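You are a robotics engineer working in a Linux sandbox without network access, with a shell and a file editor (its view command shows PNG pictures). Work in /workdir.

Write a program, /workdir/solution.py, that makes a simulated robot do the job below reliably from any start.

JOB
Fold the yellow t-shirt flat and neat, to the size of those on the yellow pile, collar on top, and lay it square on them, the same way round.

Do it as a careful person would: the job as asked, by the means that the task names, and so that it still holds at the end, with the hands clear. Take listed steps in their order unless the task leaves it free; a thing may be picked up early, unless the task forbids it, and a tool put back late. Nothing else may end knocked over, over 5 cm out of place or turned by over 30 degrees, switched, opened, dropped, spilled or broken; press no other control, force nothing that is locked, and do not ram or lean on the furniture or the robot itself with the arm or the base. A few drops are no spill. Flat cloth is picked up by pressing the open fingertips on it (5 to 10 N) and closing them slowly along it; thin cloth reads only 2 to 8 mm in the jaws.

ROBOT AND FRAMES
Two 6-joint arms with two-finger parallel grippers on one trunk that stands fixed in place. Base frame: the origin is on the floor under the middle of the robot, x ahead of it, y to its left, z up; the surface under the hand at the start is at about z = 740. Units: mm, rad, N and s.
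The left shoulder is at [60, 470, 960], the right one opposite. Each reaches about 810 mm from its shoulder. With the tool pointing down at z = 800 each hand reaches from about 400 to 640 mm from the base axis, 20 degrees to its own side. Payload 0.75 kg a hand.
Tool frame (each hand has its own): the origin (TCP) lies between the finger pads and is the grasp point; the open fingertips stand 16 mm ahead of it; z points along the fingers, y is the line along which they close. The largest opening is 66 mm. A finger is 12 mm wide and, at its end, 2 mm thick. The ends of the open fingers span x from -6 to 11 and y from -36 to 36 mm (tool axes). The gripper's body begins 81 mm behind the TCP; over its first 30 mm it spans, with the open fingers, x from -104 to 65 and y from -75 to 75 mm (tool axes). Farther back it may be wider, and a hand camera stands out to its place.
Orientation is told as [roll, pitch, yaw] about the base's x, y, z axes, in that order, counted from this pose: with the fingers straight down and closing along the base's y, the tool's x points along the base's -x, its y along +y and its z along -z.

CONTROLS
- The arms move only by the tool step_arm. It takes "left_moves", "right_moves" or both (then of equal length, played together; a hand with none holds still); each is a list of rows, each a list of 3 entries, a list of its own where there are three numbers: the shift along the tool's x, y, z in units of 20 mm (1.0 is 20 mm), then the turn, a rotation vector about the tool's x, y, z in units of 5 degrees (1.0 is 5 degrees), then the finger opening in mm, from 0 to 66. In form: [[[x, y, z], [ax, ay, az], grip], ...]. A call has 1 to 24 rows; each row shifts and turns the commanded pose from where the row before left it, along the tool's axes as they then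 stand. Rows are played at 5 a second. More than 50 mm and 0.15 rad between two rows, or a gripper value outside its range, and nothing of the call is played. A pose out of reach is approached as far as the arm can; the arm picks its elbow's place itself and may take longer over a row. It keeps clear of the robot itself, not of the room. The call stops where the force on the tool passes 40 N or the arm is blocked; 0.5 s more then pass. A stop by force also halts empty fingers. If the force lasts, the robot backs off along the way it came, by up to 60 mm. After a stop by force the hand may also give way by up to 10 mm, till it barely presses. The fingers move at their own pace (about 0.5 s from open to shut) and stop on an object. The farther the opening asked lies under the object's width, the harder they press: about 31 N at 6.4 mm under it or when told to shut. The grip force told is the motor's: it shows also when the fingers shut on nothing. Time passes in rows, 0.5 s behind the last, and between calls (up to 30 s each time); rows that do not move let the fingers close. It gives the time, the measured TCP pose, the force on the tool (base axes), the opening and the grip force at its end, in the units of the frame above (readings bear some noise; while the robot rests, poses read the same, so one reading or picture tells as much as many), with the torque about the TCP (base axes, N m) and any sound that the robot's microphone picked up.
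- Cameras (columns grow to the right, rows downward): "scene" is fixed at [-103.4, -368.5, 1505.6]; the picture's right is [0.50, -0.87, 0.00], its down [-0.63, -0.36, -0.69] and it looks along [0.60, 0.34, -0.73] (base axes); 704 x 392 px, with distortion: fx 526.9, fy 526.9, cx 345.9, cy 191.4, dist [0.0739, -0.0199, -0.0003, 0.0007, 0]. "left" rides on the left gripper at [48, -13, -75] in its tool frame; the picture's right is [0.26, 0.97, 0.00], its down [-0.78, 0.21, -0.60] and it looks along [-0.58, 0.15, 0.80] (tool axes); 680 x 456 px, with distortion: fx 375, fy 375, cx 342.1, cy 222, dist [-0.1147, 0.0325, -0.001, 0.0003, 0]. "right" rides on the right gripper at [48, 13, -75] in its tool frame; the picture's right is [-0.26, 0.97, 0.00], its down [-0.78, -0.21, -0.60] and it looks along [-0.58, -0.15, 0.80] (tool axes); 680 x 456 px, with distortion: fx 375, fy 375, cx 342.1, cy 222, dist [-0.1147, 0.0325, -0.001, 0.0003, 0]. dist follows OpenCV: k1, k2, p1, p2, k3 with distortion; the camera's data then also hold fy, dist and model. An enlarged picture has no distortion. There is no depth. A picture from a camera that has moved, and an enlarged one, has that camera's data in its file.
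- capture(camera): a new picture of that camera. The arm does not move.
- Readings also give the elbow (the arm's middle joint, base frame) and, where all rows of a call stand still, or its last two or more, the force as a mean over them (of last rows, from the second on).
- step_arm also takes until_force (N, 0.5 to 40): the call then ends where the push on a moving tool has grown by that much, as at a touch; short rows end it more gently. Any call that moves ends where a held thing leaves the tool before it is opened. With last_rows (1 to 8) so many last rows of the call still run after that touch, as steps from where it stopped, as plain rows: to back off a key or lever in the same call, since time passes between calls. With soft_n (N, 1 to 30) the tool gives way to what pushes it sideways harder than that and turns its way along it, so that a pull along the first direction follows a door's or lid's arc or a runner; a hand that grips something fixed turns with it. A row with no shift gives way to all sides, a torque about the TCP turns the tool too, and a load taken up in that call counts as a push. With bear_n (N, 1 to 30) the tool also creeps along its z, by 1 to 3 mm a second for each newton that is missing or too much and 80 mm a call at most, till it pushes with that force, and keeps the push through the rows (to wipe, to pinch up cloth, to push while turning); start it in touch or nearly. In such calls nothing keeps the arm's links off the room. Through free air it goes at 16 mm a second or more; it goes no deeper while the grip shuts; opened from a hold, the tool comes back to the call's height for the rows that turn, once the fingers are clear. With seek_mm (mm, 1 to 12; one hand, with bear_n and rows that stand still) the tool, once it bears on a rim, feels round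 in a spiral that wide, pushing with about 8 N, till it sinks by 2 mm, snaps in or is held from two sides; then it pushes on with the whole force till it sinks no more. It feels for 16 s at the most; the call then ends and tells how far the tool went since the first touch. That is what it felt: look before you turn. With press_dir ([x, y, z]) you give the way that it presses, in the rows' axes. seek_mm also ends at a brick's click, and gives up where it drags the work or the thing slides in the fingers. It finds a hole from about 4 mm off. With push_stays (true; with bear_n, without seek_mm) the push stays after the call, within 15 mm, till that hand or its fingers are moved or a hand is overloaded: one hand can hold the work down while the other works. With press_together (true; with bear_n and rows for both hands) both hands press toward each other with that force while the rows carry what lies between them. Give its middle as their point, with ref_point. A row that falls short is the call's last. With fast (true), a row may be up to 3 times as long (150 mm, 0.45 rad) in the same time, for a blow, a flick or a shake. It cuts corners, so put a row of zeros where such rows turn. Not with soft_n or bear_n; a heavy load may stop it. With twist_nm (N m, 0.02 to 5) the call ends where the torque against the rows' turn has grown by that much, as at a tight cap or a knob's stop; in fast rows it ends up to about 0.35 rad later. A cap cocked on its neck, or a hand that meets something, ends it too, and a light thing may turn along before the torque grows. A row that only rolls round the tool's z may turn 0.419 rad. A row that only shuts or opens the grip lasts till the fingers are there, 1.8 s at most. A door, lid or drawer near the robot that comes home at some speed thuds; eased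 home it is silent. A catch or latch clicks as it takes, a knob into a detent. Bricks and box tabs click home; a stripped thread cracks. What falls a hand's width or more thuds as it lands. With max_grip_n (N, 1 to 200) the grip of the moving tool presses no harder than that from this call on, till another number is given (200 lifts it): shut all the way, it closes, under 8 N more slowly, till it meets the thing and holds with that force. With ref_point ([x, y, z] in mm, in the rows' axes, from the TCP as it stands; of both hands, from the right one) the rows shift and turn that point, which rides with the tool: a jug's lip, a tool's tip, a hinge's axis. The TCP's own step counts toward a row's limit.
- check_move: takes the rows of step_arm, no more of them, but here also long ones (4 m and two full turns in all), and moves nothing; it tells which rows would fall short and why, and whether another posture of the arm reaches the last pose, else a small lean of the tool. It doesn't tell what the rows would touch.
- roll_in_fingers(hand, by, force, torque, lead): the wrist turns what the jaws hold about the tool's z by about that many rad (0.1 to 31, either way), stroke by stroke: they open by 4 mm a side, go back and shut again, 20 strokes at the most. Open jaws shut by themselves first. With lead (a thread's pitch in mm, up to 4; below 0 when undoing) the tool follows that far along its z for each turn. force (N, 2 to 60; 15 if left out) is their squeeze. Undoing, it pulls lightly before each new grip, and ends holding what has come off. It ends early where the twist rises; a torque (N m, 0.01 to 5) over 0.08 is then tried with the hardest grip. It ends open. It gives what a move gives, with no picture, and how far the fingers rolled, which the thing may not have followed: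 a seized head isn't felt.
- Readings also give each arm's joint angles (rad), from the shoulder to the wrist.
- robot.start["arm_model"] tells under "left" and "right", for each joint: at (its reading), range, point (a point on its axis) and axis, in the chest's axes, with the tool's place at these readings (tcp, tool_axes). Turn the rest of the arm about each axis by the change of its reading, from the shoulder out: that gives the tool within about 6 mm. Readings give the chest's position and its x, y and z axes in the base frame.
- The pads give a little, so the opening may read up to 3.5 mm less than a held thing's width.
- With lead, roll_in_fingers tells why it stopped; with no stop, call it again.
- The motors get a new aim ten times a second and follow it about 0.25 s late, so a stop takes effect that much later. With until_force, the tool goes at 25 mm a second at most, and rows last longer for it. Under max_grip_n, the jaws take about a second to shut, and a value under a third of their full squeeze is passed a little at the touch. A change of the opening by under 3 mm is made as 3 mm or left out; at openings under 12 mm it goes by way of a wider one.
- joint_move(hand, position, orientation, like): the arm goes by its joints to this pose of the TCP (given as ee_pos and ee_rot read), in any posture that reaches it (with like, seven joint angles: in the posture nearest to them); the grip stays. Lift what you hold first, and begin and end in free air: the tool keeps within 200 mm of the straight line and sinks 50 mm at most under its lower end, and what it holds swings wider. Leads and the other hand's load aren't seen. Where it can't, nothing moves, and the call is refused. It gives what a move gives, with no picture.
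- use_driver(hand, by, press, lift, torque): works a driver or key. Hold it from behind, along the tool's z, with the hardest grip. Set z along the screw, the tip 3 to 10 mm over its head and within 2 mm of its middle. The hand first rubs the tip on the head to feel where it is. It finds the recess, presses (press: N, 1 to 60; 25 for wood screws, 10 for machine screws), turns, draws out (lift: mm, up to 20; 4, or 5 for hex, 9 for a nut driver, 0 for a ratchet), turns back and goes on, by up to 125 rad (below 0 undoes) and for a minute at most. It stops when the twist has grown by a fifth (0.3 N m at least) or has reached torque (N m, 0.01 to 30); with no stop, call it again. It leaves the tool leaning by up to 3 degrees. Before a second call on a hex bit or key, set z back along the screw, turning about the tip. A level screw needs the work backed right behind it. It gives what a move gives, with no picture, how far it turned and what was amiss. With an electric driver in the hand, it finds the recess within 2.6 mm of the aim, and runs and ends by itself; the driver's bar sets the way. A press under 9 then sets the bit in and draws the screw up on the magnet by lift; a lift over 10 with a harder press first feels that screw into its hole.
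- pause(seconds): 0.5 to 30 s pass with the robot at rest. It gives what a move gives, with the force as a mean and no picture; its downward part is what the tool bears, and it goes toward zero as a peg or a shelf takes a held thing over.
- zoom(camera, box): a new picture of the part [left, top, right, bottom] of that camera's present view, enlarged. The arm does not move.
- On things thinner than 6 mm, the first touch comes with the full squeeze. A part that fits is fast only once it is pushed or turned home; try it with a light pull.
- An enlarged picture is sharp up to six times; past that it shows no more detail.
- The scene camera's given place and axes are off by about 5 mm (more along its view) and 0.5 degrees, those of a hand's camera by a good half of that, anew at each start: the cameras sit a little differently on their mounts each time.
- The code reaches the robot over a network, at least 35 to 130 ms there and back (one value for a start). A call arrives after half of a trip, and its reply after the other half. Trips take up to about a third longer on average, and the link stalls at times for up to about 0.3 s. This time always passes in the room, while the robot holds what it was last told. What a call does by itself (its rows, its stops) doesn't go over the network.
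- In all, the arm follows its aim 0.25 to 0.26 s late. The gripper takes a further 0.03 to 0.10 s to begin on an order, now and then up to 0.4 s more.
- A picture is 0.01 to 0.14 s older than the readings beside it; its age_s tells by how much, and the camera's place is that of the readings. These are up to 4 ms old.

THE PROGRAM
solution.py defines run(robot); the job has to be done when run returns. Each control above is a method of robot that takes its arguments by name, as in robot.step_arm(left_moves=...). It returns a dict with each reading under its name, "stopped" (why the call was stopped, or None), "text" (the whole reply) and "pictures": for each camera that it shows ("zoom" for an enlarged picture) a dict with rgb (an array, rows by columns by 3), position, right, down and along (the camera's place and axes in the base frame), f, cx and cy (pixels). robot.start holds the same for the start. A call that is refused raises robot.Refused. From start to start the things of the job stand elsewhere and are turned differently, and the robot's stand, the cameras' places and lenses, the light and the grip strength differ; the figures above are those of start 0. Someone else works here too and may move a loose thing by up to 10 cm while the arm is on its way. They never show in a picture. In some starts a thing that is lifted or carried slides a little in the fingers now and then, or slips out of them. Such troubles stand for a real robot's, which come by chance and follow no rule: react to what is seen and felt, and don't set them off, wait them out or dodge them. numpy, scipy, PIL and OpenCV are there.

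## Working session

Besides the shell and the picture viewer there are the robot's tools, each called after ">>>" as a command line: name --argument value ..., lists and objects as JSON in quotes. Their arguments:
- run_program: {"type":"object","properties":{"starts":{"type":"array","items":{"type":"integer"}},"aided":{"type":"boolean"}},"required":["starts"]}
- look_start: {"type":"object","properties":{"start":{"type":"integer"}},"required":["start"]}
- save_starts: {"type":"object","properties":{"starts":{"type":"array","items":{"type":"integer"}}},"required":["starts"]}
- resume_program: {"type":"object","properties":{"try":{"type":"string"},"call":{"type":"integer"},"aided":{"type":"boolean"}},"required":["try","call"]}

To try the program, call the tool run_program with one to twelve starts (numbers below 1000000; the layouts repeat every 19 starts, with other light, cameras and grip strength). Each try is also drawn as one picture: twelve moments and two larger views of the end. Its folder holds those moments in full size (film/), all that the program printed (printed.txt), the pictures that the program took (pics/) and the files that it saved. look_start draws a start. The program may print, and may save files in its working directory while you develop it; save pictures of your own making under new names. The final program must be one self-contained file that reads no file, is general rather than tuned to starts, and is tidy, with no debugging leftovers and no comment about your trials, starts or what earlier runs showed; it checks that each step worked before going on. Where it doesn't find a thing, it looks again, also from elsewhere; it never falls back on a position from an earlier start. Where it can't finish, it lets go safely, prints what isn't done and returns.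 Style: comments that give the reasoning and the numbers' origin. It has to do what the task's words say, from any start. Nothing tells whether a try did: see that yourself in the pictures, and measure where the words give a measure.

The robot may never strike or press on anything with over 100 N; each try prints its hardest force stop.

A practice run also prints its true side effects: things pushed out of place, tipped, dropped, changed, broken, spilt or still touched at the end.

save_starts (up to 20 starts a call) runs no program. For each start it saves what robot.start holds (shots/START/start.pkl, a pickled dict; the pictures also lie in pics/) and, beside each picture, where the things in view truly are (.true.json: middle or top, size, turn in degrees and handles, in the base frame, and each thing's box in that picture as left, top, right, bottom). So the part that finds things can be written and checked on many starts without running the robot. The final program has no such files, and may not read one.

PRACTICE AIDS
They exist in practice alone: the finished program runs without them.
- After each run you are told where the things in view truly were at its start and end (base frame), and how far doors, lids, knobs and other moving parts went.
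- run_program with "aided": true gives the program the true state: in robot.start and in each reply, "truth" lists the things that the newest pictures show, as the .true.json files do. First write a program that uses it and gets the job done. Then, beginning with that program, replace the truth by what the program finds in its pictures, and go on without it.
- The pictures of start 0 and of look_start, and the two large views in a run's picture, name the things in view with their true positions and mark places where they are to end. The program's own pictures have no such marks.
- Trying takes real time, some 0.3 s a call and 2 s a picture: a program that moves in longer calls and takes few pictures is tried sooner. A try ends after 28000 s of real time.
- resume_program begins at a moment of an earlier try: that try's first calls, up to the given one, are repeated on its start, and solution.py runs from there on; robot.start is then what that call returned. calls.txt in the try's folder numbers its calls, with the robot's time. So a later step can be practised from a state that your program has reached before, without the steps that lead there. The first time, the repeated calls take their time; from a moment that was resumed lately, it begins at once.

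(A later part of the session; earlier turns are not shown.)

View /workdir/pics/a.jpg

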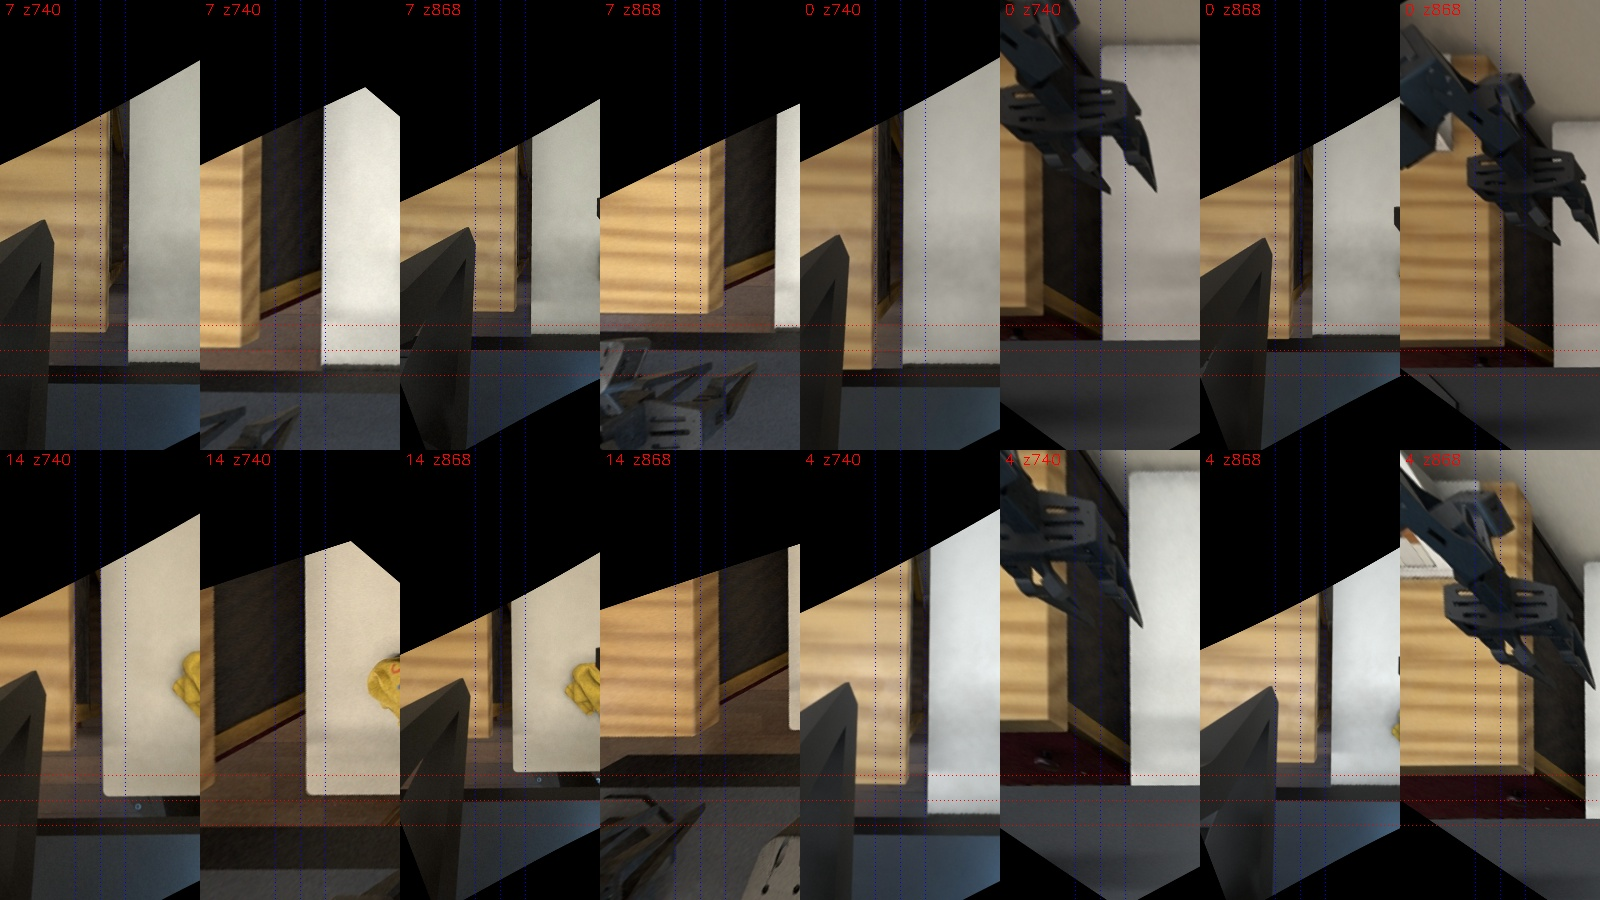

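```bash
cd /workdir && ls -la . src dev runs && cat src/a_motion.py
```

```text
.:
total 60
drwxr-xr-x  8 agent agent  4096 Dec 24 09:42 .
drwxr-xr-x 22 root  root   4096 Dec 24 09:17 ..
drwxr-xr-x  2 agent agent  4096 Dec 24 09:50 dev
drwxr-xr-x  2 agent agent  4096 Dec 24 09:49 pics
drwxr-xr-x 27 agent agent  4096 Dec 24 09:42 runs
drwxr-xr-x 22 agent agent  4096 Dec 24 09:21 shots
-rw-r--r--  1 agent agent 27556 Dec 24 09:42 solution.py
drwxr-xr-x  2 agent agent  4096 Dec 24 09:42 src
drwxr-xr-x  3 agent agent  4096 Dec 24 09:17 start0

dev:
total 1812
drwxr-xr-x 2 agent agent   4096 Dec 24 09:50 .
drwxr-xr-x 8 agent agent   4096 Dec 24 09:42 ..
-rw-r--r-- 1 agent agent   4895 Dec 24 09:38 cal1.py
-rw-r--r-- 1 agent agent   3040 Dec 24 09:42 dbg.py
-rw-r--r-- 1 agent agent   5476 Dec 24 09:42 e1.py
-rw-r--r-- 1 agent agent   2832 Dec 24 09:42 fake.py
-rw-r--r-- 1 agent agent   4365 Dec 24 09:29 lib0.py
-rw-r--r-- 1 agent agent 643868 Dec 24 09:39 m0.pkl
-rw-r--r-- 1 agent agent 563357 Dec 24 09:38 m3.pkl
-rw-r--r-- 1 agent agent 584519 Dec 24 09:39 m6.pkl
-rw-r--r-- 1 agent agent    443 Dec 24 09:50 off.py
-rw-r--r-- 1 agent agent    703 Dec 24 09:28 sheet.py
-rw-r--r-- 1 agent agent   1137 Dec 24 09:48 tops.py
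-rw-r--r-- 1 agent agent   1509 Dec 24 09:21 vis.py

runs:
total 108
drwxr-xr-x 27 agent agent 4096 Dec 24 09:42 .
drwxr-xr-x  8 agent agent 4096 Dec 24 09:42 ..
drwxr-xr-x  3 agent agent 4096 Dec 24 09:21 002_start1
drwxr-xr-x  4 agent agent 4096 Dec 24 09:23 003_start0
drwxr-xr-x  4 agent agent 4096 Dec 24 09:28 004_start0
drwxr-xr-x  4 agent agent 4096 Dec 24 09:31 005_start0
drwxr-xr-x  4 agent agent 4096 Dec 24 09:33 005_start11
drwxr-xr-x  4 agent agent 4096 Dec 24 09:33 005_start16
drwxr-xr-x  4 agent agent 4096 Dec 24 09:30 005_start4
drwxr-xr-x  4 agent agent 4096 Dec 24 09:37 006_start0
drwxr-xr-x  4 agent agent 4096 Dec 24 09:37 006_start1
drwxr-xr-x  4 agent agent 4096 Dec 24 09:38 006_start11
drwxr-xr-x  4 agent agent 4096 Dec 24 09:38 006_start12
drwxr-xr-x  4 agent agent 4096 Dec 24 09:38 006_start15
drwxr-xr-x  4 agent agent 4096 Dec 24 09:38 006_start2
drwxr-xr-x  4 agent agent 4096 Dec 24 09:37 006_start3
drwxr-xr-x  4 agent agent 4096 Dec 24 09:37 006_start4
drwxr-xr-x  4 agent agent 4096 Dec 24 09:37 006_start5
drwxr-xr-x  4 agent agent 4096 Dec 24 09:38 006_start6
drwxr-xr-x  4 agent agent 4096 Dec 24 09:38 006_start7
drwxr-xr-x  4 agent agent 4096 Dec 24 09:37 006_start9
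drwxr-xr-x  4 agent agent 4096 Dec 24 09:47 007_start0
drwxr-xr-x  4 agent agent 4096 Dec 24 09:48 007_start12
drwxr-xr-x  4 agent agent 4096 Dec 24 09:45 007_start14
drwxr-xr-x  4 agent agent 4096 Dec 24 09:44 007_start16
drwxr-xr-x  4 agent agent 4096 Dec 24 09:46 007_start4
drwxr-xr-x  4 agent agent 4096 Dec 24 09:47 007_start7

src:
total 32
drwxr-xr-x 2 agent agent 4096 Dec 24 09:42 .
drwxr-xr-x 8 agent agent 4096 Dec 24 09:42 ..
-rw-r--r-- 1 agent agent 9280 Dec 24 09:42 a_motion.py
-rw-r--r-- 1 agent agent 7836 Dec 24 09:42 b_camera.py
-rw-r--r-- 1 agent agent 1924 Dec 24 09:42 c_top.py
import itertools

import cv2
import numpy as np
from scipy import ndimage
from scipy.optimize import least_squares, minimize
from scipy.spatial.transform import Rotation

HANDS = ("left", "right")
TABLE_Z = 740.0   # the work surface, from the task
TIP = 16.0        # the fingertips stand this far ahead of the TCP
OPEN = 66.0
UP = np.array([0.0, 0.0, 1.0])
DOWN = np.diag([-1.0, 1.0, -1.0])   # tool axes at roll = pitch = yaw = 0


class GiveUp(Exception):
    """The job cannot be finished; the message says what is not done."""


class Interrupted(Exception):
    """A move could not be made or ended early; a new look may mend that."""


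# ---------------------------------------------------------------- geometry

def unit(v):
    v = np.asarray(v, float)
    return v / max(np.linalg.norm(v), 1e-9)


def heading(v):
    return np.arctan2(v[1], v[0])


def direction(angle):
    return np.array([np.cos(angle), np.sin(angle)])


def across(v):
    """The plane vector v, turned a quarter to the left."""
    return np.array([-v[1], v[0]])


def wrap(angle, period=2 * np.pi):
    return (angle + period / 2) % period - period / 2


def above(xy, height):
    return np.array([xy[0], xy[1], TABLE_Z + height])


def turn(rotvec):
    return cv2.Rodrigues(np.asarray(rotvec, float))[0]


def rotvec(matrix):
    return Rotation.from_matrix(matrix).as_rotvec()


def leaning(toward, angle):
    """The turn that swings hanging fingers by an angle toward a heading."""
    return turn(angle * np.array([np.sin(toward), -np.cos(toward), 0.0]))


def tool_axes(yaw, lean=0.0):
    """Fingers down, swung about their closing line, which so stays level."""
    return leaning(yaw, lean) @ turn(yaw * UP) @ DOWN


# -------------------------------------------------------------------- arms

class Arm:
    """One arm. A pose is (point between the fingertips, tool axes).

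    The six angles are base yaw, upper arm's pitch from the vertical, elbow
    bend, forearm roll, wrist bend and tool roll. The true angles are the
    motors' angles plus `offset`, which the calibration finds.
    """

    # The joint ranges of arm_model in these angles, less a margin for sag.
    # The wrist stays bent one way, so it never flips through its singularity.
    LOW = np.array([-2.0, -1.0, 0.15, -2.9, 0.2, -2.95])
    HIGH = np.array([2.0, 1.395, 2.7, 2.9, 2.16, 2.95])

    def __init__(self, name, start):
        model = start["arm_model"][name]
        points = np.array(model["point"] + [model["tcp"]]) + start["chest position"]
        shoulder, elbow, wrist, tcp = points[[1, 3, 5, 7]]
        self.name = name
        self.side = np.sign(shoulder[1])
        self.shoulder = shoulder
        self.upper = np.linalg.norm(elbow - shoulder)
        self.fore = np.linalg.norm(wrist - elbow)
        self.hand = np.linalg.norm(tcp - wrist) + TIP
        self.offset = np.zeros(6)
        self.mount = np.zeros(6)   # the camera's turn and shift on the tool
        self.grip = OPEN
        self.read(start)
        self.sent = self.motors    # the pose that the next row starts from

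    def read(self, reply):
        axes = Rotation.from_euler("xyz", reply[self.name + "_ee_rot"]).as_matrix() @ DOWN
        self.motors = (np.array(reply[self.name + "_ee_pos"]) + TIP * axes[:, 2], axes)
        self.width = reply[self.name + "_gripper_width"]

    def angles(self, pose):
        tip, axes = pose
        wrist = tip - self.hand * axes[:, 2] - self.shoulder
        a, b, c = self.upper, self.fore, np.linalg.norm(wrist)
        bend = np.pi - np.arccos(np.clip((a * a + b * b - c * c) / (2 * a * b), -1, 1))
        pitch = np.arccos(wrist[2] / c) - np.arccos(np.clip((a * a + c * c - b * b) / (2 * a * c), -1, 1))
        forearm = turn(heading(wrist) * UP) @ turn([0, pitch + bend - np.pi / 2, 0])
        m = forearm.T @ (axes[:, ::-1] * [1, 1, -1])
        return np.array([heading(wrist), pitch, bend, np.arctan2(m[1, 0], -m[2, 0]),
                         np.arccos(np.clip(m[0, 0], -1, 1)), np.arctan2(m[0, 1], m[0, 2])])

    def pose(self, q):
        base = turn(q[0] * UP)
        forearm = base @ turn([0, q[1] + q[2] - np.pi / 2, 0])
        m = forearm @ turn([q[3], 0, 0]) @ turn([0, q[4], 0]) @ turn([q[5], 0, 0])
        elbow = self.shoulder + self.upper * base @ [np.sin(q[1]), 0, np.cos(q[1])]
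        return elbow + self.fore * forearm[:, 0] + self.hand * m[:, 0], m[:, ::-1] * [-1, 1, 1]

    def to_true(self, pose):
        return self.pose(self.angles(pose) + self.offset)

    def to_motors(self, pose):
        return self.pose(self.angles(pose) - self.offset)

    def reaches(self, pose):
        q = self.angles(pose) - self.offset
        return bool(np.all((q > self.LOW) & (q < self.HIGH)))

    def stretched(self, tip, axes):
        """The pose at tip, its fingers swung outward no more than reach needs."""
        outward = heading(tip - self.shoulder)
        for angle in np.radians(sorted(range(-44, 102, 2), key=abs)):
            pose = (tip, leaning(outward, angle) @ axes)
            if self.reaches(pose):
                return pose
        return None

    @property
    def aim(self):
        return self.to_true(self.sent)

    @property
    def actual(self):
        return self.to_true(self.motors)

    @property
    def holds(self):
        # Empty jaws shut to 0; the thinnest cloth reads about 2 mm.
        return self.grip == 0 and self.width > 0.6


class Motion:
    """Collects rows for both arms and plays them in as few calls as may be."""

    def __init__(self, robot):
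        self.robot = robot
        self.arms = [Arm(name, robot.start) for name in HANDS]
        self.rows = {arm: [] for arm in self.arms}

    def row(self, poses=None, grips=None, fast=False):
        """Queue a step to true poses; split it if it is too long for a row."""
        goals = {arm: arm.sent for arm in self.arms}
        goals.update({arm: arm.to_motors(pose) for arm, pose in (poses or {}).items()})
        steps = {}
        for arm, (tip, axes) in goals.items():
            tip0, axes0 = arm.sent
            steps[arm] = (tip - tip0 - TIP * (axes - axes0)[:, 2], rotvec(axes0.T @ axes))
        # A row may take 50 mm and 0.15 rad, a fast one three times that.
        size = max(max(np.linalg.norm(s) / 49.5, np.linalg.norm(t) / 0.148) for s, t in steps.values())
        count = max(1, int(np.ceil(size / (3 if fast else 1))))
        for arm, (shift, twist) in steps.items():
            arm.grip = float((grips or {}).get(arm, arm.grip))
            for i in range(count):
                axes = arm.sent[1] @ turn(twist * i / count)
                self.rows[arm].append([(axes.T @ shift / count / 20).tolist(),
                                       (np.degrees(twist) / count / 5).tolist(), arm.grip])
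            arm.sent = goals[arm]

    def line(self, goals, step=45.0, grips=None):
        """Queue straight paths to the goal poses, about `step` mm a row."""
        starts = {arm: arm.aim for arm in goals}
        twists = {arm: rotvec(starts[arm][1].T @ goals[arm][1]) for arm in goals}
        count = max(1, int(np.ceil(max(max(np.linalg.norm(goals[arm][0] - starts[arm][0]) / step,
                                           np.linalg.norm(twists[arm]) / 0.125) for arm in goals))))
        for s in np.arange(1, count + 1) / count:
            poses = {arm: arm.stretched(tip + s * (goals[arm][0] - tip), axes @ turn(s * twists[arm]))
                     for arm, (tip, axes) in starts.items()}
            if any(pose is None for pose in poses.values()):
                self.play()
                raise Interrupted("a path leaves the arm's reach")
            self.row(poses, grips)

    def swing(self, goals, grips=None):
        """Move empty hands through free air, joint by joint in proportion."""
        ends = {arm: (arm.angles(arm.aim), arm.angles(goal)) for arm, goal in goals.items()}
        floor = {arm: min(arm.aim[0][2], goal[0][2]) for arm, goal in goals.items()}
        pace = np.array([0.14, 0.14, 0.18, 0.3, 0.25, 0.35])   # rad a row; slower where heavy
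        count = max(2, int(np.ceil(max(np.max(np.abs(b - a) / pace) for a, b in ends.values()))))
        for s in np.arange(1, count + 1) / count:
            poses = {}
            for arm, (a, b) in ends.items():
                tip, axes = arm.pose(a + s * (b - a))
                raised = (np.array([tip[0], tip[1], max(tip[2], floor[arm])]), axes)
                poses[arm] = raised if arm.reaches(raised) else (tip, axes)
            self.row(poses, grips, fast=True)
        self.row()
        self.play(fast=True)

    def play(self, **options):
        rows, self.rows = self.rows, {arm: [] for arm in self.arms}
        for i in range(0, len(rows[self.arms[0]]), 24):
            reply = self.robot.step_arm(**{arm.name + "_moves": rows[arm][i:i + 24] for arm in self.arms},
                                        **options)
            for arm in self.arms:
                arm.read(reply)
            if reply["stopped"] or "out of reach" in reply["text"]:
                # The rest of the rows was not played: go on from where the arms are.
                for arm in self.arms:
                    arm.sent = arm.motors
                raise Interrupted(reply["stopped"] or "a pose was out of reach")
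```

```bash
cd /workdir && cat src/b_camera.py src/c_top.py
```

```text
# ----------------------------------------------------------------- cameras

class View:
    """A picture, with its lens and the place that it was taken from."""

    def __init__(self, picture, arm=None):
        self.rgb = np.ascontiguousarray(picture["rgb"], np.uint8)
        self.lens = np.array([[picture["f"], 0, picture["cx"]],
                              [0, picture.get("fy", picture["f"]), picture["cy"]], [0, 0, 1]])
        self.dist = np.array(picture.get("dist", np.zeros(5)), float)
        self.position = np.array(picture["position"], float)
        self.axes = np.column_stack([picture["right"], picture["down"], picture["along"]])
        self.arm = arm
        if arm:
            tip, axes = arm.motors
            self.angles = arm.angles(arm.motors)
            self.on_tool = (axes.T @ (self.position - tip), axes.T @ self.axes)
            self.correct()

    def correct(self):
        """Place a hand camera by its arm's present calibration."""
        arm = self.arm
        tip, axes = arm.pose(self.angles + arm.offset)
        self.position = tip + axes @ (self.on_tool[0] + arm.mount[3:])
        self.axes = axes @ turn(arm.mount[:3]) @ self.on_tool[1]

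    def pixels(self, points):
        local = ((points - self.position) @ self.axes).astype(np.float32)
        depth = np.maximum(local[..., 2], 1)
        x, y = np.clip(local[..., 0] / depth, -3, 3), np.clip(local[..., 1] / depth, -3, 3)
        k1, k2, p1, p2, k3 = self.dist.tolist()
        r2 = x * x + y * y
        gain = 1 + r2 * (k1 + r2 * (k2 + r2 * k3))
        bent = np.stack([x * gain + 2 * p1 * x * y + p2 * (r2 + 2 * x * x),
                         y * gain + 2 * p2 * x * y + p1 * (r2 + 2 * y * y)], -1)
        bent[r2 > 2] = 9   # far outside the picture the lens formula folds back
        return (bent * self.lens.diagonal()[:2] + self.lens[:2, 2]).astype(np.float32)

    def sample(self, image, points):
        """The values of an image of this view where a grid of points shows."""
        return cv2.remap(image, self.pixels(points), None, cv2.INTER_LINEAR)

    def colours(self):
        """Masks of the yellow cloth, of its red print and of the bare table."""
        smooth = cv2.GaussianBlur(self.rgb, (0, 0), 0.8).astype(np.float32)
        _, sat, val = cv2.split(cv2.cvtColor(smooth, cv2.COLOR_RGB2HSV))
        # The table is the bright grey thing in view: it gives the white balance.
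        grey = sat < max(0.3, np.percentile(sat, 5) + 0.01)
        white = np.median(smooth[grey & (val >= np.percentile(val[grey], 75))], axis=0)
        hue, sat, val = cv2.split(cv2.cvtColor(smooth / np.maximum(white, 1), cv2.COLOR_RGB2HSV))
        yellow = (hue > 39) & (hue < 66) & (sat > 0.42) & (val > 0.2)   # wood lies below hue 39
        red = ((hue < 22) | (hue > 345)) & (sat > 0.5) & (val > 0.35)
        return yellow, red, (sat < 0.25) & (val > 0.6)


def grid(low, high, cell, z):
    """Points of a level plane; rows run along x and columns along y."""
    x, y = np.meshgrid(np.arange(low[0], high[0], cell), np.arange(low[1], high[1], cell), indexing="ij")
    return np.stack([x, y, np.full(x.shape, z)], -1).astype(float)


def camera_pose(arm, eye, target, yaw):
    """The pose whose camera, at eye, sees the target between the open fingers."""
    lens = np.array([48, -13 * arm.side, -75 - TIP])   # from the task's camera data
    sight = unit([-0.55, 0.15 * arm.side, 0.82])
    axes = tool_axes(yaw, -0.6)
    now, wanted = axes @ sight, unit(target - eye)
    axes = turn(unit(np.cross(now, wanted)) * np.arccos(np.clip(now @ wanted, -1, 1))) @ axes
    return eye - axes @ lens, axes


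def cloth_features(view):
    """SIFT features of the cloth's weave and print, and the rays to them.

    They are found in a top view, which makes far-apart views look alike.
    """
    points = grid((150, -660), (720, 240), 1.0, TABLE_Z + 35)
    yellow, red, _ = view.colours()
    mask = cv2.morphologyEx(view.sample(np.uint8(yellow | red), points), cv2.MORPH_CLOSE, np.ones((15, 15)))
    sift = cv2.SIFT_create(1200, contrastThreshold=0.005)
    keys, descriptors = sift.detectAndCompute(view.sample(view.rgb, points)[..., 1],
                                              cv2.erode(mask, np.ones((7, 7))))
    places = points[0, 0] + np.array([(k.pt[1], k.pt[0], 0) for k in keys]).reshape(-1, 3)
    rays = (places - view.position) @ view.axes
    return places[:, :2], descriptors, rays / np.linalg.norm(rays, axis=1, keepdims=True)


def match_views(views):
    """Rows of (view i, view j, ray in i, ray in j) for features seen twice."""
    features = [cloth_features(view) for view in views]
    matches = []
    for (i, a), (j, b) in itertools.combinations(enumerate(features), 2):
        if min(len(a[0]), len(b[0])) < 10:
            continue
        pairs = np.array([(m.queryIdx, m.trainIdx) for m, second in cv2.BFMatcher().knnMatch(a[1], b[1], 2)
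                          if m.distance < 0.72 * second.distance])
        if len(pairs) < 8:
            continue
        _, agree = cv2.estimateAffine2D(a[0][pairs[:, 0]], b[0][pairs[:, 1]], ransacReprojThreshold=6)
        pairs = pairs[agree.ravel() > 0]
        if len(pairs) >= 8:
            matches += [(i, j, a[2][m], b[2][n]) for m, n in pairs[::1 + len(pairs) // 25]]
    return matches


def fit_offsets(arms, views):
    """Set the joint offsets so that rays to the same feature meet.

    Returns the share of features whose rays then meet within 1.5 pixels.
    """
    matches = match_views(views)
    if sum(views[i].arm is not views[j].arm for i, j, _, _ in matches) < 30:
        return 0.0
    first, second, rays1, rays2 = (np.array(column) for column in zip(*matches))
    # Expected sizes: the wrist bears the task's 2 to 6 degrees, the long links
    # only its "some millimetres"; a camera's mount is off 0.3 degrees and 3 mm.
    spread = np.r_[np.radians([1, 0.5, 0.5, 3, 3, 3, 0.25, 0.25, 0.25]), 2, 2, 2]

    def misses(x):
        for arm, values in zip(arms, x.reshape(2, -1) * spread):
            arm.offset, arm.mount = values[:6], values[6:]
        for view in views:
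            view.correct()
        eyes, axes = np.array([v.position for v in views]), np.array([v.axes for v in views])
        u = np.einsum("nij,nj->ni", axes[first], rays1)
        v = np.einsum("nij,nj->ni", axes[second], rays2)
        base = eyes[second] - eyes[first]
        scale = np.sqrt((np.cross(base, u) ** 2 + np.cross(base, v) ** 2).sum(1)) + 1e-6
        return views[0].lens[0, 0] * (np.cross(u, v) * base).sum(1) / scale

    def residuals(x, knee):
        r = misses(x)   # beyond the knee, false matches count less and less
        return np.r_[0.5 * r / (1 + (r / knee) ** 2) ** 0.3, x]

    x = np.zeros(2 * len(spread))
    for knee in (10, 1):
        x = least_squares(residuals, x, args=(knee,), max_nfev=12).x
    return np.mean(np.abs(misses(x)) < 1.5)


def calibration_poses(arm, target):
    """Views of the target that between them work every joint of the arm."""
    # The camera's place from the target (ahead, to the arm's side, up) and
    # the hand's yaw from the arm's own heading.
    stations = [(-20, 170, 300, 0), (80, 130, 260, 70), (0, 20, 330, 120), (-40, 60, 450, 95),
                (60, 30, 250, 10), (100, 200, 330, -60), (-50, 40, 260, -80), (30, 100, 480, -135)]
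    poses = []
    for ahead, aside, up, yaw in stations:
        eye = target + [ahead, aside * arm.side, up]
        eye[:2] = np.clip(eye[:2], (300, -330), (560, 250))   # clear of the trunk and the walls
        for _ in range(12):
            pose = camera_pose(arm, eye, target, heading(eye - arm.shoulder) + arm.side * np.radians(yaw))
            if arm.reaches(pose):
                poses.append(pose)
                break
            eye[:2] += 20 * unit((arm.shoulder - eye)[:2])
    return poses


# ---------------------------------------------------------------- top view

CELL = 2.0                             # mm; about the hand cameras' resolution
MAP_LOW = np.array([80.0, -740.0])     # the map spans all that the arms reach
MAP_HIGH = np.array([860.0, 340.0])


def to_cells(xy):
    """Base-frame points as (column, row) of the map."""
    return ((np.asarray(xy) - MAP_LOW) / CELL)[..., ::-1]


def to_mm(cells):
    return np.asarray(cells, float)[..., ::-1] * CELL + MAP_LOW


def disc(radius):
    size = 2 * int(round(radius / CELL)) + 1
    return cv2.getStructuringElement(cv2.MORPH_ELLIPSE, (size, size))


def places(mask):
    return np.argwhere(mask) * CELL + MAP_LOW


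def outline(mask):
    contours, _ = cv2.findContours(np.uint8(mask), cv2.RETR_EXTERNAL, cv2.CHAIN_APPROX_NONE)
    return to_mm(max(contours, key=cv2.contourArea)[:, 0])


def pieces(mask, least_area):
    """The connected parts of a mask, the largest first."""
    labels, count = ndimage.label(mask)
    areas = np.bincount(labels.ravel(), minlength=count + 1) * CELL ** 2
    return [labels == i for i in np.argsort(-areas) if i and areas[i] >= least_area]


class TopView:
    """Several views merged on a level plane."""

    def __init__(self, views, height=3.0):
        self.views = views
        points = grid(MAP_LOW, MAP_HIGH, CELL, TABLE_Z + height)
        votes = sum(np.float32(view.sample(np.float32(np.dstack(view.colours())), points) > 0.5)
                    for view in views)
        yellow, red, table = votes.transpose(2, 0, 1)
        # Raised cloth hides table behind it, so one sight of bare table decides.
        cloth = cv2.morphologyEx(np.uint8((yellow + red > 0) & (table == 0)), cv2.MORPH_CLOSE, disc(4))
        self.cloth = cv2.morphologyEx(np.uint8(ndimage.binary_fill_holes(cloth)), cv2.MORPH_OPEN, disc(2)) > 0
        self.red = self.cloth & (red > yellow)
        self.table = table > 0
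```

```bash
cd /workdir && cat dev/dbg.py dev/e1.py dev/fake.py dev/off.py dev/tops.py dev/sheet.py
```

```text
# ---- development only
import pickle, time, traceback
LOGF=None
def log(*a):
    global LOGF
    if LOGF is None: LOGF=open('log.txt','w')
    with np.printoptions(precision=1,suppress=True): print(*a,file=LOGF,flush=True)
class Spy:
    def __init__(s,robot):
        s.r=robot; s.start=robot.start; s.Refused=robot.Refused; s.t0=time.time(); s.truth=None; s.motion=None; s.trace=[]; s.note(robot.start); s.n=0
        if 'arm_model' not in s.start:
            s.start=dict(robot.pause(seconds=0.5) if 'left_ee_pos' not in s.start else s.start)
            s.start['arm_model']={h:{'point':[[60,470*g,0]]*3+[[60,470*g,305.9]]*2+[[360,470*g,305.9]]*2,'tcp':[559.8,470*g,305.9]} for h,g in(('left',1),('right',-1))}
    def note(s,r):
        for t in r.get('truth') or []:
            if t['name']=='yellow t-shirt': s.truth=t
    def __getattr__(s,name):
        def f(**k):
            r=getattr(s.r,name)(**k); s.note(r); s.n+=1
            if 'left_ee_pos' in r:
                s.last=r; txt=f"  #{s.n} {name} rows {len(k.get('left_moves',[]))} t {r['t']} real {time.time()-s.t0:.0f}"
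                for a in s.motion.arms if s.motion else []:
                    a.read(r); e=a.motors[0]-a.sent[0]
                    txt+=' | %s at %s err %s F %s w %s'%(a.name[0],a.actual[0].round().astype(int),e.round().astype(int),np.round(r[a.name+'_force']).astype(int),a.width)
                    s.trace.append((s.n,a.name,a.angles(a.sent),a.angles(a.motors)))
                log(txt)
                for l in r['text'].split('\n'):
                    if l and not l.startswith(('t:','left_','right_','chest','left joints allow','right joints allow')): log('     >',l)
            return r
        return f
    def tell(s,tag=''):
        if s.truth: log('TRUTH',tag,{k:v for k,v in s.truth.items() if k not in('name',)})
def mosaic(views,height=3.0,low=(120,-700),high=(820,320),cell=1.0,centre=None):
    pts=grid(low,high,cell,TABLE_Z+height); acc=np.zeros(pts.shape); W=np.zeros(pts.shape[:2])
    for v in views:
        y,r,t=v.colours(); m=cv2.morphologyEx(np.uint8(y|r|t),cv2.MORPH_CLOSE,np.ones((25,25)))
        m[[0,-1]]=0; m[:,[0,-1]]=0
        w=v.sample(np.minimum(cv2.distanceTransform(m,cv2.DIST_L2,3),25)/25+0.02,pts)**4
        d=v.position-pts; w=w*(d[...,2]/np.linalg.norm(d,axis=-1))**12*(1 if v.arm else 0.02)
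        acc+=w[...,None]*v.sample(v.rgb,pts); W+=w
    return np.uint8(acc/np.maximum(W,1e-20)[...,None])
NSAVE=[0]
def save_top(top,tag,lines=(),dots=()):
    im=np.ascontiguousarray(mosaic(top.views)[...,::-1]); px=lambda p:np.int32(np.round((np.asarray(p)[...,:2]-[120,-700])[...,::-1]))
    for l in lines: cv2.polylines(im,[px(l)],True,(255,0,0),1)
    for d in dots: cv2.circle(im,tuple(px(d).tolist()),4,(255,0,255),-1)
    NSAVE[0]+=1; name=f'top{NSAVE[0]:02d}_{tag}'
    cv2.imwrite(name+'.jpg',im[::-1,::-1],[1,92])
def dump_views(views,name):
    pickle.dump([dict(v.__dict__,arm=v.arm.name if v.arm else None,rgb=cv2.imencode('.jpg',v.rgb,[1,97])[1]) for v in views],open(name+'.pkl','wb'))

class Job:
    def __init__(self, robot):
        self.robot=robot; self.motion=Motion(robot); self.arms=self.left,self.right=self.motion.arms
    def view(self, arm=None):
        name=arm.name if arm else 'scene'
        return View(self.robot.capture(camera=name)['pictures'][name],arm)
    def overhead(self,arm,x,y,h=520):
        return camera_pose(arm,above((x,y),h),above((x,y*0.85),0),np.pi+arm.side*0.25)
    def calibrate(self,target):
        rest={arm:self.overhead(arm,400,300*arm.side) for arm in self.arms}
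        views=[]
        self.motion.swing({self.right:(np.array([330,-380,1100.]),tool_axes(0.3))})
        for arm in self.arms:
            for pose in calibration_poses(arm,target):
                self.motion.swing({arm:pose}); views.append(self.view(arm))
            self.motion.swing({arm:rest[arm]})
        t=time.process_time(); q=fit_offsets(self.arms,views)
        log('cal',q,len(views),time.process_time()-t,[(np.degrees(a.offset),a.mount[3:]) for a in self.arms])
        pickle.dump([(a.offset,a.mount) for a in self.arms],open('offsets.pkl','wb'))
    def look(self,tag):
        views=[]
        for x,y in((500,115),(400,190)):
            self.motion.swing({a:self.overhead(a,x,y*a.side-20) for a in self.arms},{a:OPEN for a in self.arms})
            views+=[self.view(a) for a in self.arms]
        top=TopView(views); save_top(top,tag,[outline(m) for m in pieces(top.cloth,5000)],self.robot.truth['own_corners']); dump_views(views,f'views{NSAVE[0]:02d}'); self.robot.tell(tag)
        return top
    def pinch_pose(self,arm,xy,closing):
        best=None; out=heading(above(xy,0)-arm.shoulder)
        for dy in np.radians(np.arange(-90,91,10)):
            yaw=out+dy
            for lean in np.radians(np.arange(0,50,4)):
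                R=tool_axes(yaw,lean)
                if arm.reaches((above(xy,-12),R)) and arm.reaches((above(xy,60),R)):
                    c=abs(wrap(yaw+np.pi/2-heading(closing),np.pi))+0.7*lean+0.05*abs(dy)
                    if best is None or c<best[0]: best=(c,yaw,lean)
                    break
        return best
    def pinch(self,spots,opening=36,push=10):
        M=self.motion; plan={a:self.pinch_pose(a,*spots[a]) for a in spots}; log('pinch',{a.name:(spots[a][0],np.degrees(plan[a][1:])) for a in spots})
        at=lambda z:{a:(above(spots[a][0],z),tool_axes(*plan[a][1:])) for a in spots}
        M.swing({a:a.stretched(*p) for a,p in at(110).items()},{a:opening for a in spots})
        M.line(at(25)); M.play()
        trim={a:(a.aim[0]-a.actual[0])*[1,1,0] for a in spots}
        at2=lambda z:{a:(p+trim[a],R) for a,(p,R) in at(z).items()}
        M.line(at2(-push),step=15); M.play()
        for a in spots: self.view(a)
        for i,g in enumerate(np.linspace(opening,0,7)[1:]): M.row(at2(-push+1.5*(i%2==0)),{a:g for a in spots})
        M.row(at2(-push+2)); M.row(at2(-push+4)); M.line(at2(50),step=25); M.play()
        for a in spots: self.view(a)
        return {a:plan[a][1] for a in spots}
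    def carry(self,goals,step=45):
        self.motion.line({a:a.stretched(np.array(p,float),tool_axes(y)) for a,(p,y) in goals.items()},step)
    def release(self,arms,away):
        M=self.motion
        M.row({a:(a.aim[0]+[0,0,2],a.aim[1]) for a in arms},{a:30 for a in arms}); M.row({a:(a.aim[0]+[0,0,2],a.aim[1]) for a in arms})
        M.line({a:(a.aim[0]+[away[0]*10,away[1]*10,25],a.aim[1]) for a in arms},15); M.line({a:(a.aim[0]+[0,0,90],a.aim[1]) for a in arms}); M.play()
def tip_near(top,xy,depth):
    m=min(pieces(top.cloth,5000),key=lambda m:np.linalg.norm(places(m)-xy,axis=1).min()); P=places(m)
    inward=unit(P[np.linalg.norm(P-xy,axis=1)<40].mean(0)-xy)
    return xy+inward*depth,across(inward)
def run(robot):
    robot=Spy(robot); J=Job(robot); robot.motion=M=J.motion; L,R=J.arms
    try:
        J.calibrate(np.array(robot.truth['centre']))
        top=J.look('heap')
        spot=tip_near(top,np.array(robot.truth['corners'][0][:2]),14)
        yaw=J.pinch({R:spot})[R]
        J.carry({R:(above(spot[0],300),yaw)}); J.carry({R:(above((300,160),500),1.0)}); M.play(); J.view(); robot.tell('hang')
        J.carry({R:(above((470,-40),230),0.0)},40); J.carry({R:(above((610,-200),12),-0.85)},40); M.play(); J.release([R],unit([1,-1]))
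        top=J.look('drag')
        O=outline(max(pieces(top.cloth,5000),key=lambda m:places(m)[:,1].mean() if places(m)[:,1].mean()<200 else -999))
        head=O[np.argmax(O@unit([310,-360]))]; tail=O[np.argmax(np.linalg.norm(O-head,axis=1))]
        for stage in (0,1):
            spots={L:tip_near(top,tail,16),R:tip_near(top,head,16)}
            d=spots[L][0]-spots[R][0]; span=np.linalg.norm(d); rot=np.pi/2-heading(d); log('span',span,np.degrees(rot))
            yaw=J.pinch(spots)
            H=(340,440)[stage]; mid=(spots[L][0]+spots[R][0])/2
            for s in (0,0.33,0.66,1):
                c=mid+s*(np.array([290,-20])-mid); J.carry({a:(above(c+a.side*span/2*direction(heading(d)+s*rot),H*(0.5+0.5*min(1,1.5*s))),yaw[a]+s*rot) for a in J.arms})
            M.play(); J.view(); robot.tell('hang')
            J.carry({a:(above(((610,660)[stage],-20+a.side*span/2),12),yaw[a]+rot) for a in J.arms},35); M.play(); J.release(J.arms,(1,0))
            top=J.look('lay')
            C=np.array(robot.truth['own_corners'])[:2,:2]; tail,head=C[np.argsort(-C[:,1])]
    except Exception: log(traceback.format_exc()); print(traceback.format_exc()[-300:])
    pickle.dump(robot.trace,open('trace.pkl','wb'))
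"""kinematic stand-in: plays rows exactly, shows one fixed top picture on the table plane"""
import numpy as np, cv2, pickle, json, sys, os
sys.path.insert(0,'/workdir/dev')
from scipy.spatial.transform import Rotation as Rot
import vis, lib0
class Fake:
    class Refused(Exception): pass
    def __init__(s,st=12,image=None):
        s.start=pickle.load(open(f'/workdir/shots/{st}/start.pkl','rb')); s.start['truth']=json.load(open(f'/workdir/shots/{st}/pics/000_scene.true.json'))['things']
        s.s=dict(s.start); s.pose={h:(np.array(s.s[h+'_ee_pos']),lib0.rpy(s.s[h+'_ee_rot'])) for h in lib0.HANDS}
        s.img=image if image is not None else vis.ortho(s.start['pictures']['scene'],750,(120,820),(-700,320),1,False)
        s.cam={}
        for h in lib0.HANDS:
            p=s.start['pictures'][h]; t,R=s.pose[h]; s.cam[h]=(R.T@(p['position']-t),R.T@np.column_stack([p['right'],p['down'],p['along']]))
    def step_arm(s,fast=False,**k):
        f=3 if fast else 1
        for h in lib0.HANDS:
            rows=k.get(h+'_moves',[]); assert len(rows)<=24
            for sh,tw,g in rows:
                p,R=s.pose[h]; assert np.linalg.norm(sh)*20<=50*f and np.radians(np.linalg.norm(tw)*5)<=.15*f and 0<=g<=66
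                s.pose[h]=(p+R@sh*20,R@Rot.from_rotvec(np.radians(tw)*5).as_matrix()); s.s[h+'_gripper_width']=max(g,3)
                q=lib0.joints(h,*s.pose[h])
                if q is not None and (q[1]>1.22 or q[4]>2.19 or abs(q[5])>3.05): print('LIMIT',h,q)
            s.s[h+'_ee_pos']=s.pose[h][0].tolist(); s.s[h+'_ee_rot']=Rot.from_matrix(s.pose[h][1]@lib0.DOWN).as_euler('xyz').tolist()
        s.s['t']=round(s.s['t']+.2*len(rows)+.6,1); s.s['text']=''
        return dict(s.s)
    def pause(s,seconds): return dict(s.s)
    def capture(s,camera):
        p=dict(s.start['pictures'][camera])
        if camera!='scene':
            t,R=s.pose[camera]; c=t+R@s.cam[camera][0]; A=R@s.cam[camera][1]; p.update(position=c,right=A[:,0],down=A[:,1],along=A[:,2])
            if not hasattr(s,'n'):
                uv=np.stack(np.meshgrid(np.arange(680.),np.arange(456.)),-1).reshape(-1,1,2)
                n=cv2.undistortPoints(uv,np.array([[p['f'],0,p['cx']],[0,p['f'],p['cy']],[0,0,1]]),p['dist']).reshape(456,680,2); s.n=np.dstack([n,np.ones((456,680))])
            d=s.n@A.T; P=c+d*((745-c[2])/np.minimum(d[...,2:],-1e-3))
            p['rgb']=cv2.remap(s.img,np.float32(319-P[...,1]),np.float32(819-P[...,0]),1)[...,::-1]
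        return dict(stopped=None,text='',pictures={camera:p},truth=s.start['truth'])
if __name__=='__main__':
    os.makedirs('/tmp/fk',exist_ok=True); os.chdir('/tmp/fk'); os.system('rm -f /tmp/fk/*')
    sys.path.insert(0,'/workdir'); import solution
    solution.run(Fake(int(sys.argv[1]) if len(sys.argv)>1 else 12, cv2.imread(sys.argv[2]) if len(sys.argv)>2 else None))
import sys,pickle,glob,os; sys.path.insert(0,'/workdir/dev')
exec(''.join(open(f).read() for f in sorted(glob.glob('/workdir/src/*.py'))+['/workdir/dev/dbg.py']))
from vis import tile
def log(*a):
    with np.printoptions(precision=1,suppress=True): print(*a)
def load_views(f):
    out=[]
    for d in pickle.load(open(f,'rb')):
        v=View.__new__(View); v.__dict__.update(d); v.rgb=cv2.imdecode(d['rgb'],1); out.append(v)
    return out
import sys,glob,os; sys.path.insert(0,'/workdir/dev')
from vis import *
# usage: tops.py RUN [pattern] [cols] [width] [crop]
runs=sorted(glob.glob('/workdir/runs/%s*'%sys.argv[1]) if '_' not in sys.argv[1] else sum([glob.glob('/workdir/runs/'+a) for a in sys.argv[1].split(',')],[]),key=lambda r:(r.split('_')[0],len(r),r))
pat=sys.argv[2] if len(sys.argv)>2 else 'top*.jpg'
n=int(sys.argv[3]) if len(sys.argv)>3 else 0
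W=int(sys.argv[4]) if len(sys.argv)>4 else 1800
crop=sys.argv[5] if len(sys.argv)>5 else 'w'
rows=[[f for p in pat.split(',') for f in sorted(glob.glob(r+'/'+p))] for r in runs]
cols=n or max(map(len,rows)); ims=[]
for r,fs in zip(runs,rows):
    for f in fs:
        m=cv2.imread(f)
        if m.shape[1]==1020: m={'w':m[20:680,40:700],'p':m[130:660,490:],'a':m}[crop]
        s=(W//cols)/m.shape[1]; m=cv2.resize(m,None,fx=s,fy=s,interpolation=cv2.INTER_AREA)
        ims.append(cv2.putText(m,r.split('start')[-1]+':'+os.path.basename(f)[:-4].replace('top',''),(4,14),0,0.5,(0,0,255),1))
    if not n and ims: ims+=[ims[0]*0]*(cols-len(fs))
cv2.imwrite('/workdir/pics/a.jpg',tile(ims,cols),[1,90]); print(len(ims))
import sys,glob,os; sys.path.insert(0,'/workdir/dev')
from vis import *
run=sorted(glob.glob('/workdir/runs/%s*'%sys.argv[1]))[-1] if len(sys.argv)>1 and sys.argv[1]!='last' else sorted(glob.glob('/workdir/runs/*'))[-1]
pat=sys.argv[2] if len(sys.argv)>2 else 'pics/*.png'
n=int(sys.argv[3]) if len(sys.argv)>3 else 4
W=int(sys.argv[4]) if len(sys.argv)>4 else 1800
fs=[f for f in sorted(glob.glob(run+'/'+pat)) if '/000_' not in f]
ims=[]
for f in fs:
    m=cv2.imread(f); s=(W//n)/m.shape[1]; m=cv2.resize(m,None,fx=s,fy=s,interpolation=cv2.INTER_AREA)
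    ims.append(cv2.putText(m,os.path.basename(f)[:-4],(4,16),0,0.5,(0,0,255),1))
cv2.imwrite('/workdir/pics/a.png',tile(ims,n)); print(run,len(fs))
```

```bash
cd /workdir && python3 dev/tops.py 007 'top*.jpg' 0 1800 w && ls runs/007_start12 runs/007_start12/film && grep TRUTH runs/007_start12/log.txt | cut -c1-700
```

```text
24
runs/007_start12:
calls.txt
film
film.png
log.txt
offsets.pkl
pics
printed.txt
solution.py
top01_heap.jpg
top02_drag.jpg
top03_lay.jpg
top04_lay.jpg
trace.pkl
views01.pkl
views02.pkl
views03.pkl
views04.pkl

runs/007_start12/film:
00_0s.png
01_11s.png
02_22s.png
03_40s.png
04_51s.png
05_61s.png
06_72s.png
07_79s.png
08_90s.png
09_103s.png
10_109s.png
11_115s.png
TRUTH heap {'centre': [363.0, -113.0, 762.0], 'corners': [[473.0, -98.0, 751.0], [325.0, 10.0, 745.0], [251.0, -115.0, 755.0], [353.0, -208.0, 757.0]], 'top_z': 805.0, 'own_corners': [[310.0, -129.0, 743.0], [368.0, -108.0, 742.0], [387.0, -179.0, 741.0], [336.0, 7.0, 742.0]], 'lies_open': 0.22, 'neck': [414.0, -85.0, 742.0]}
TRUTH hang {'centre': [319.0, 145.0, 1012.0], 'corners': [[419.0, 138.0, 865.0], [412.0, 192.0, 935.0], [249.0, 212.0, 1080.0], [241.0, 92.0, 837.0]], 'top_z': 1246.0, 'own_corners': [[310.0, 158.0, 824.0], [381.0, 132.0, 785.0], [278.0, 178.0, 938.0], [249.0, 212.0, 1080.0]], 'lies_open': 0.12, 'neck': [312.0, 160.0, 1189.0]}
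TRUTH drag {'centre': [452.0, -61.0, 755.0], 'corners': [[630.0, -190.0, 742.0], [352.0, 114.0, 748.0], [260.0, -16.0, 753.0], [625.0, -203.0, 759.0]], 'top_z': 792.0, 'own_corners': [[321.0, 80.0, 761.0], [357.0, 93.0, 742.0], [403.0, 11.0, 764.0], [539.0, -29.0, 750.0]], 'lies_open': 0.37, 'neck': [593.0, -151.0, 742.0]}
TRUTH hang {'centre': [283.0, -59.0, 986.0], 'corners': [[304.0, -236.0, 1029.0], [300.0, 191.0, 1069.0], [287.0, 189.0, 1079.0], [289.0, -240.0, 1025.0]], 'top_z': 1117.0, 'own_corners': [[299.0, 188.0, 1080.0], [259.0, 126.0, 823.0], [300.0, -200.0, 816.0], [335.0, -145.0, 961.0]], 'lies_open': 0.18, 'neck': [300.0, -204.0, 1075.0]}
TRUTH lay {'centre': [526.0, -57.0, 750.0], 'corners': [[609.0, -233.0, 759.0], [633.0, 183.0, 746.0], [346.0, 124.0, 742.0], [390.0, -197.0, 746.0]], 'top_z': 789.0, 'own_corners': [[633.0, 183.0, 746.0], [358.0, 126.0, 742.0], [407.0, -198.0, 741.0], [549.0, -142.0, 741.0]], 'lies_open': 0.65, 'neck': [604.0, -178.0, 748.0]}
TRUTH hang {'centre': [291.0, -26.0, 987.0], 'corners': [[331.0, -184.0, 859.0], [297.0, 119.0, 1165.0], [210.0, 127.0, 866.0], [273.0, -217.0, 876.0]], 'top_z': 1195.0, 'own_corners': [[297.0, 119.0, 1165.0], [282.0, -151.0, 1172.0], [282.0, -211.0, 865.0], [216.0, 115.0, 859.0]], 'lies_open': 0.13, 'neck': [268.0, -11.0, 793.0]}
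TRUTH lay {'centre': [509.0, -31.0, 749.0], 'corners': [[685.0, -164.0, 758.0], [671.0, 111.0, 756.0], [375.0, 118.0, 755.0], [433.0, -218.0, 744.0]], 'top_z': 779.0, 'own_corners': [[660.0, 112.0, 752.0], [654.0, -143.0, 749.0], [446.0, -224.0, 741.0], [372.0, 103.0, 754.0]], 'lies_open': 0.67, 'neck': [336.0, -30.0, 742.0]}
```

View /workdir/pics/a.jpg

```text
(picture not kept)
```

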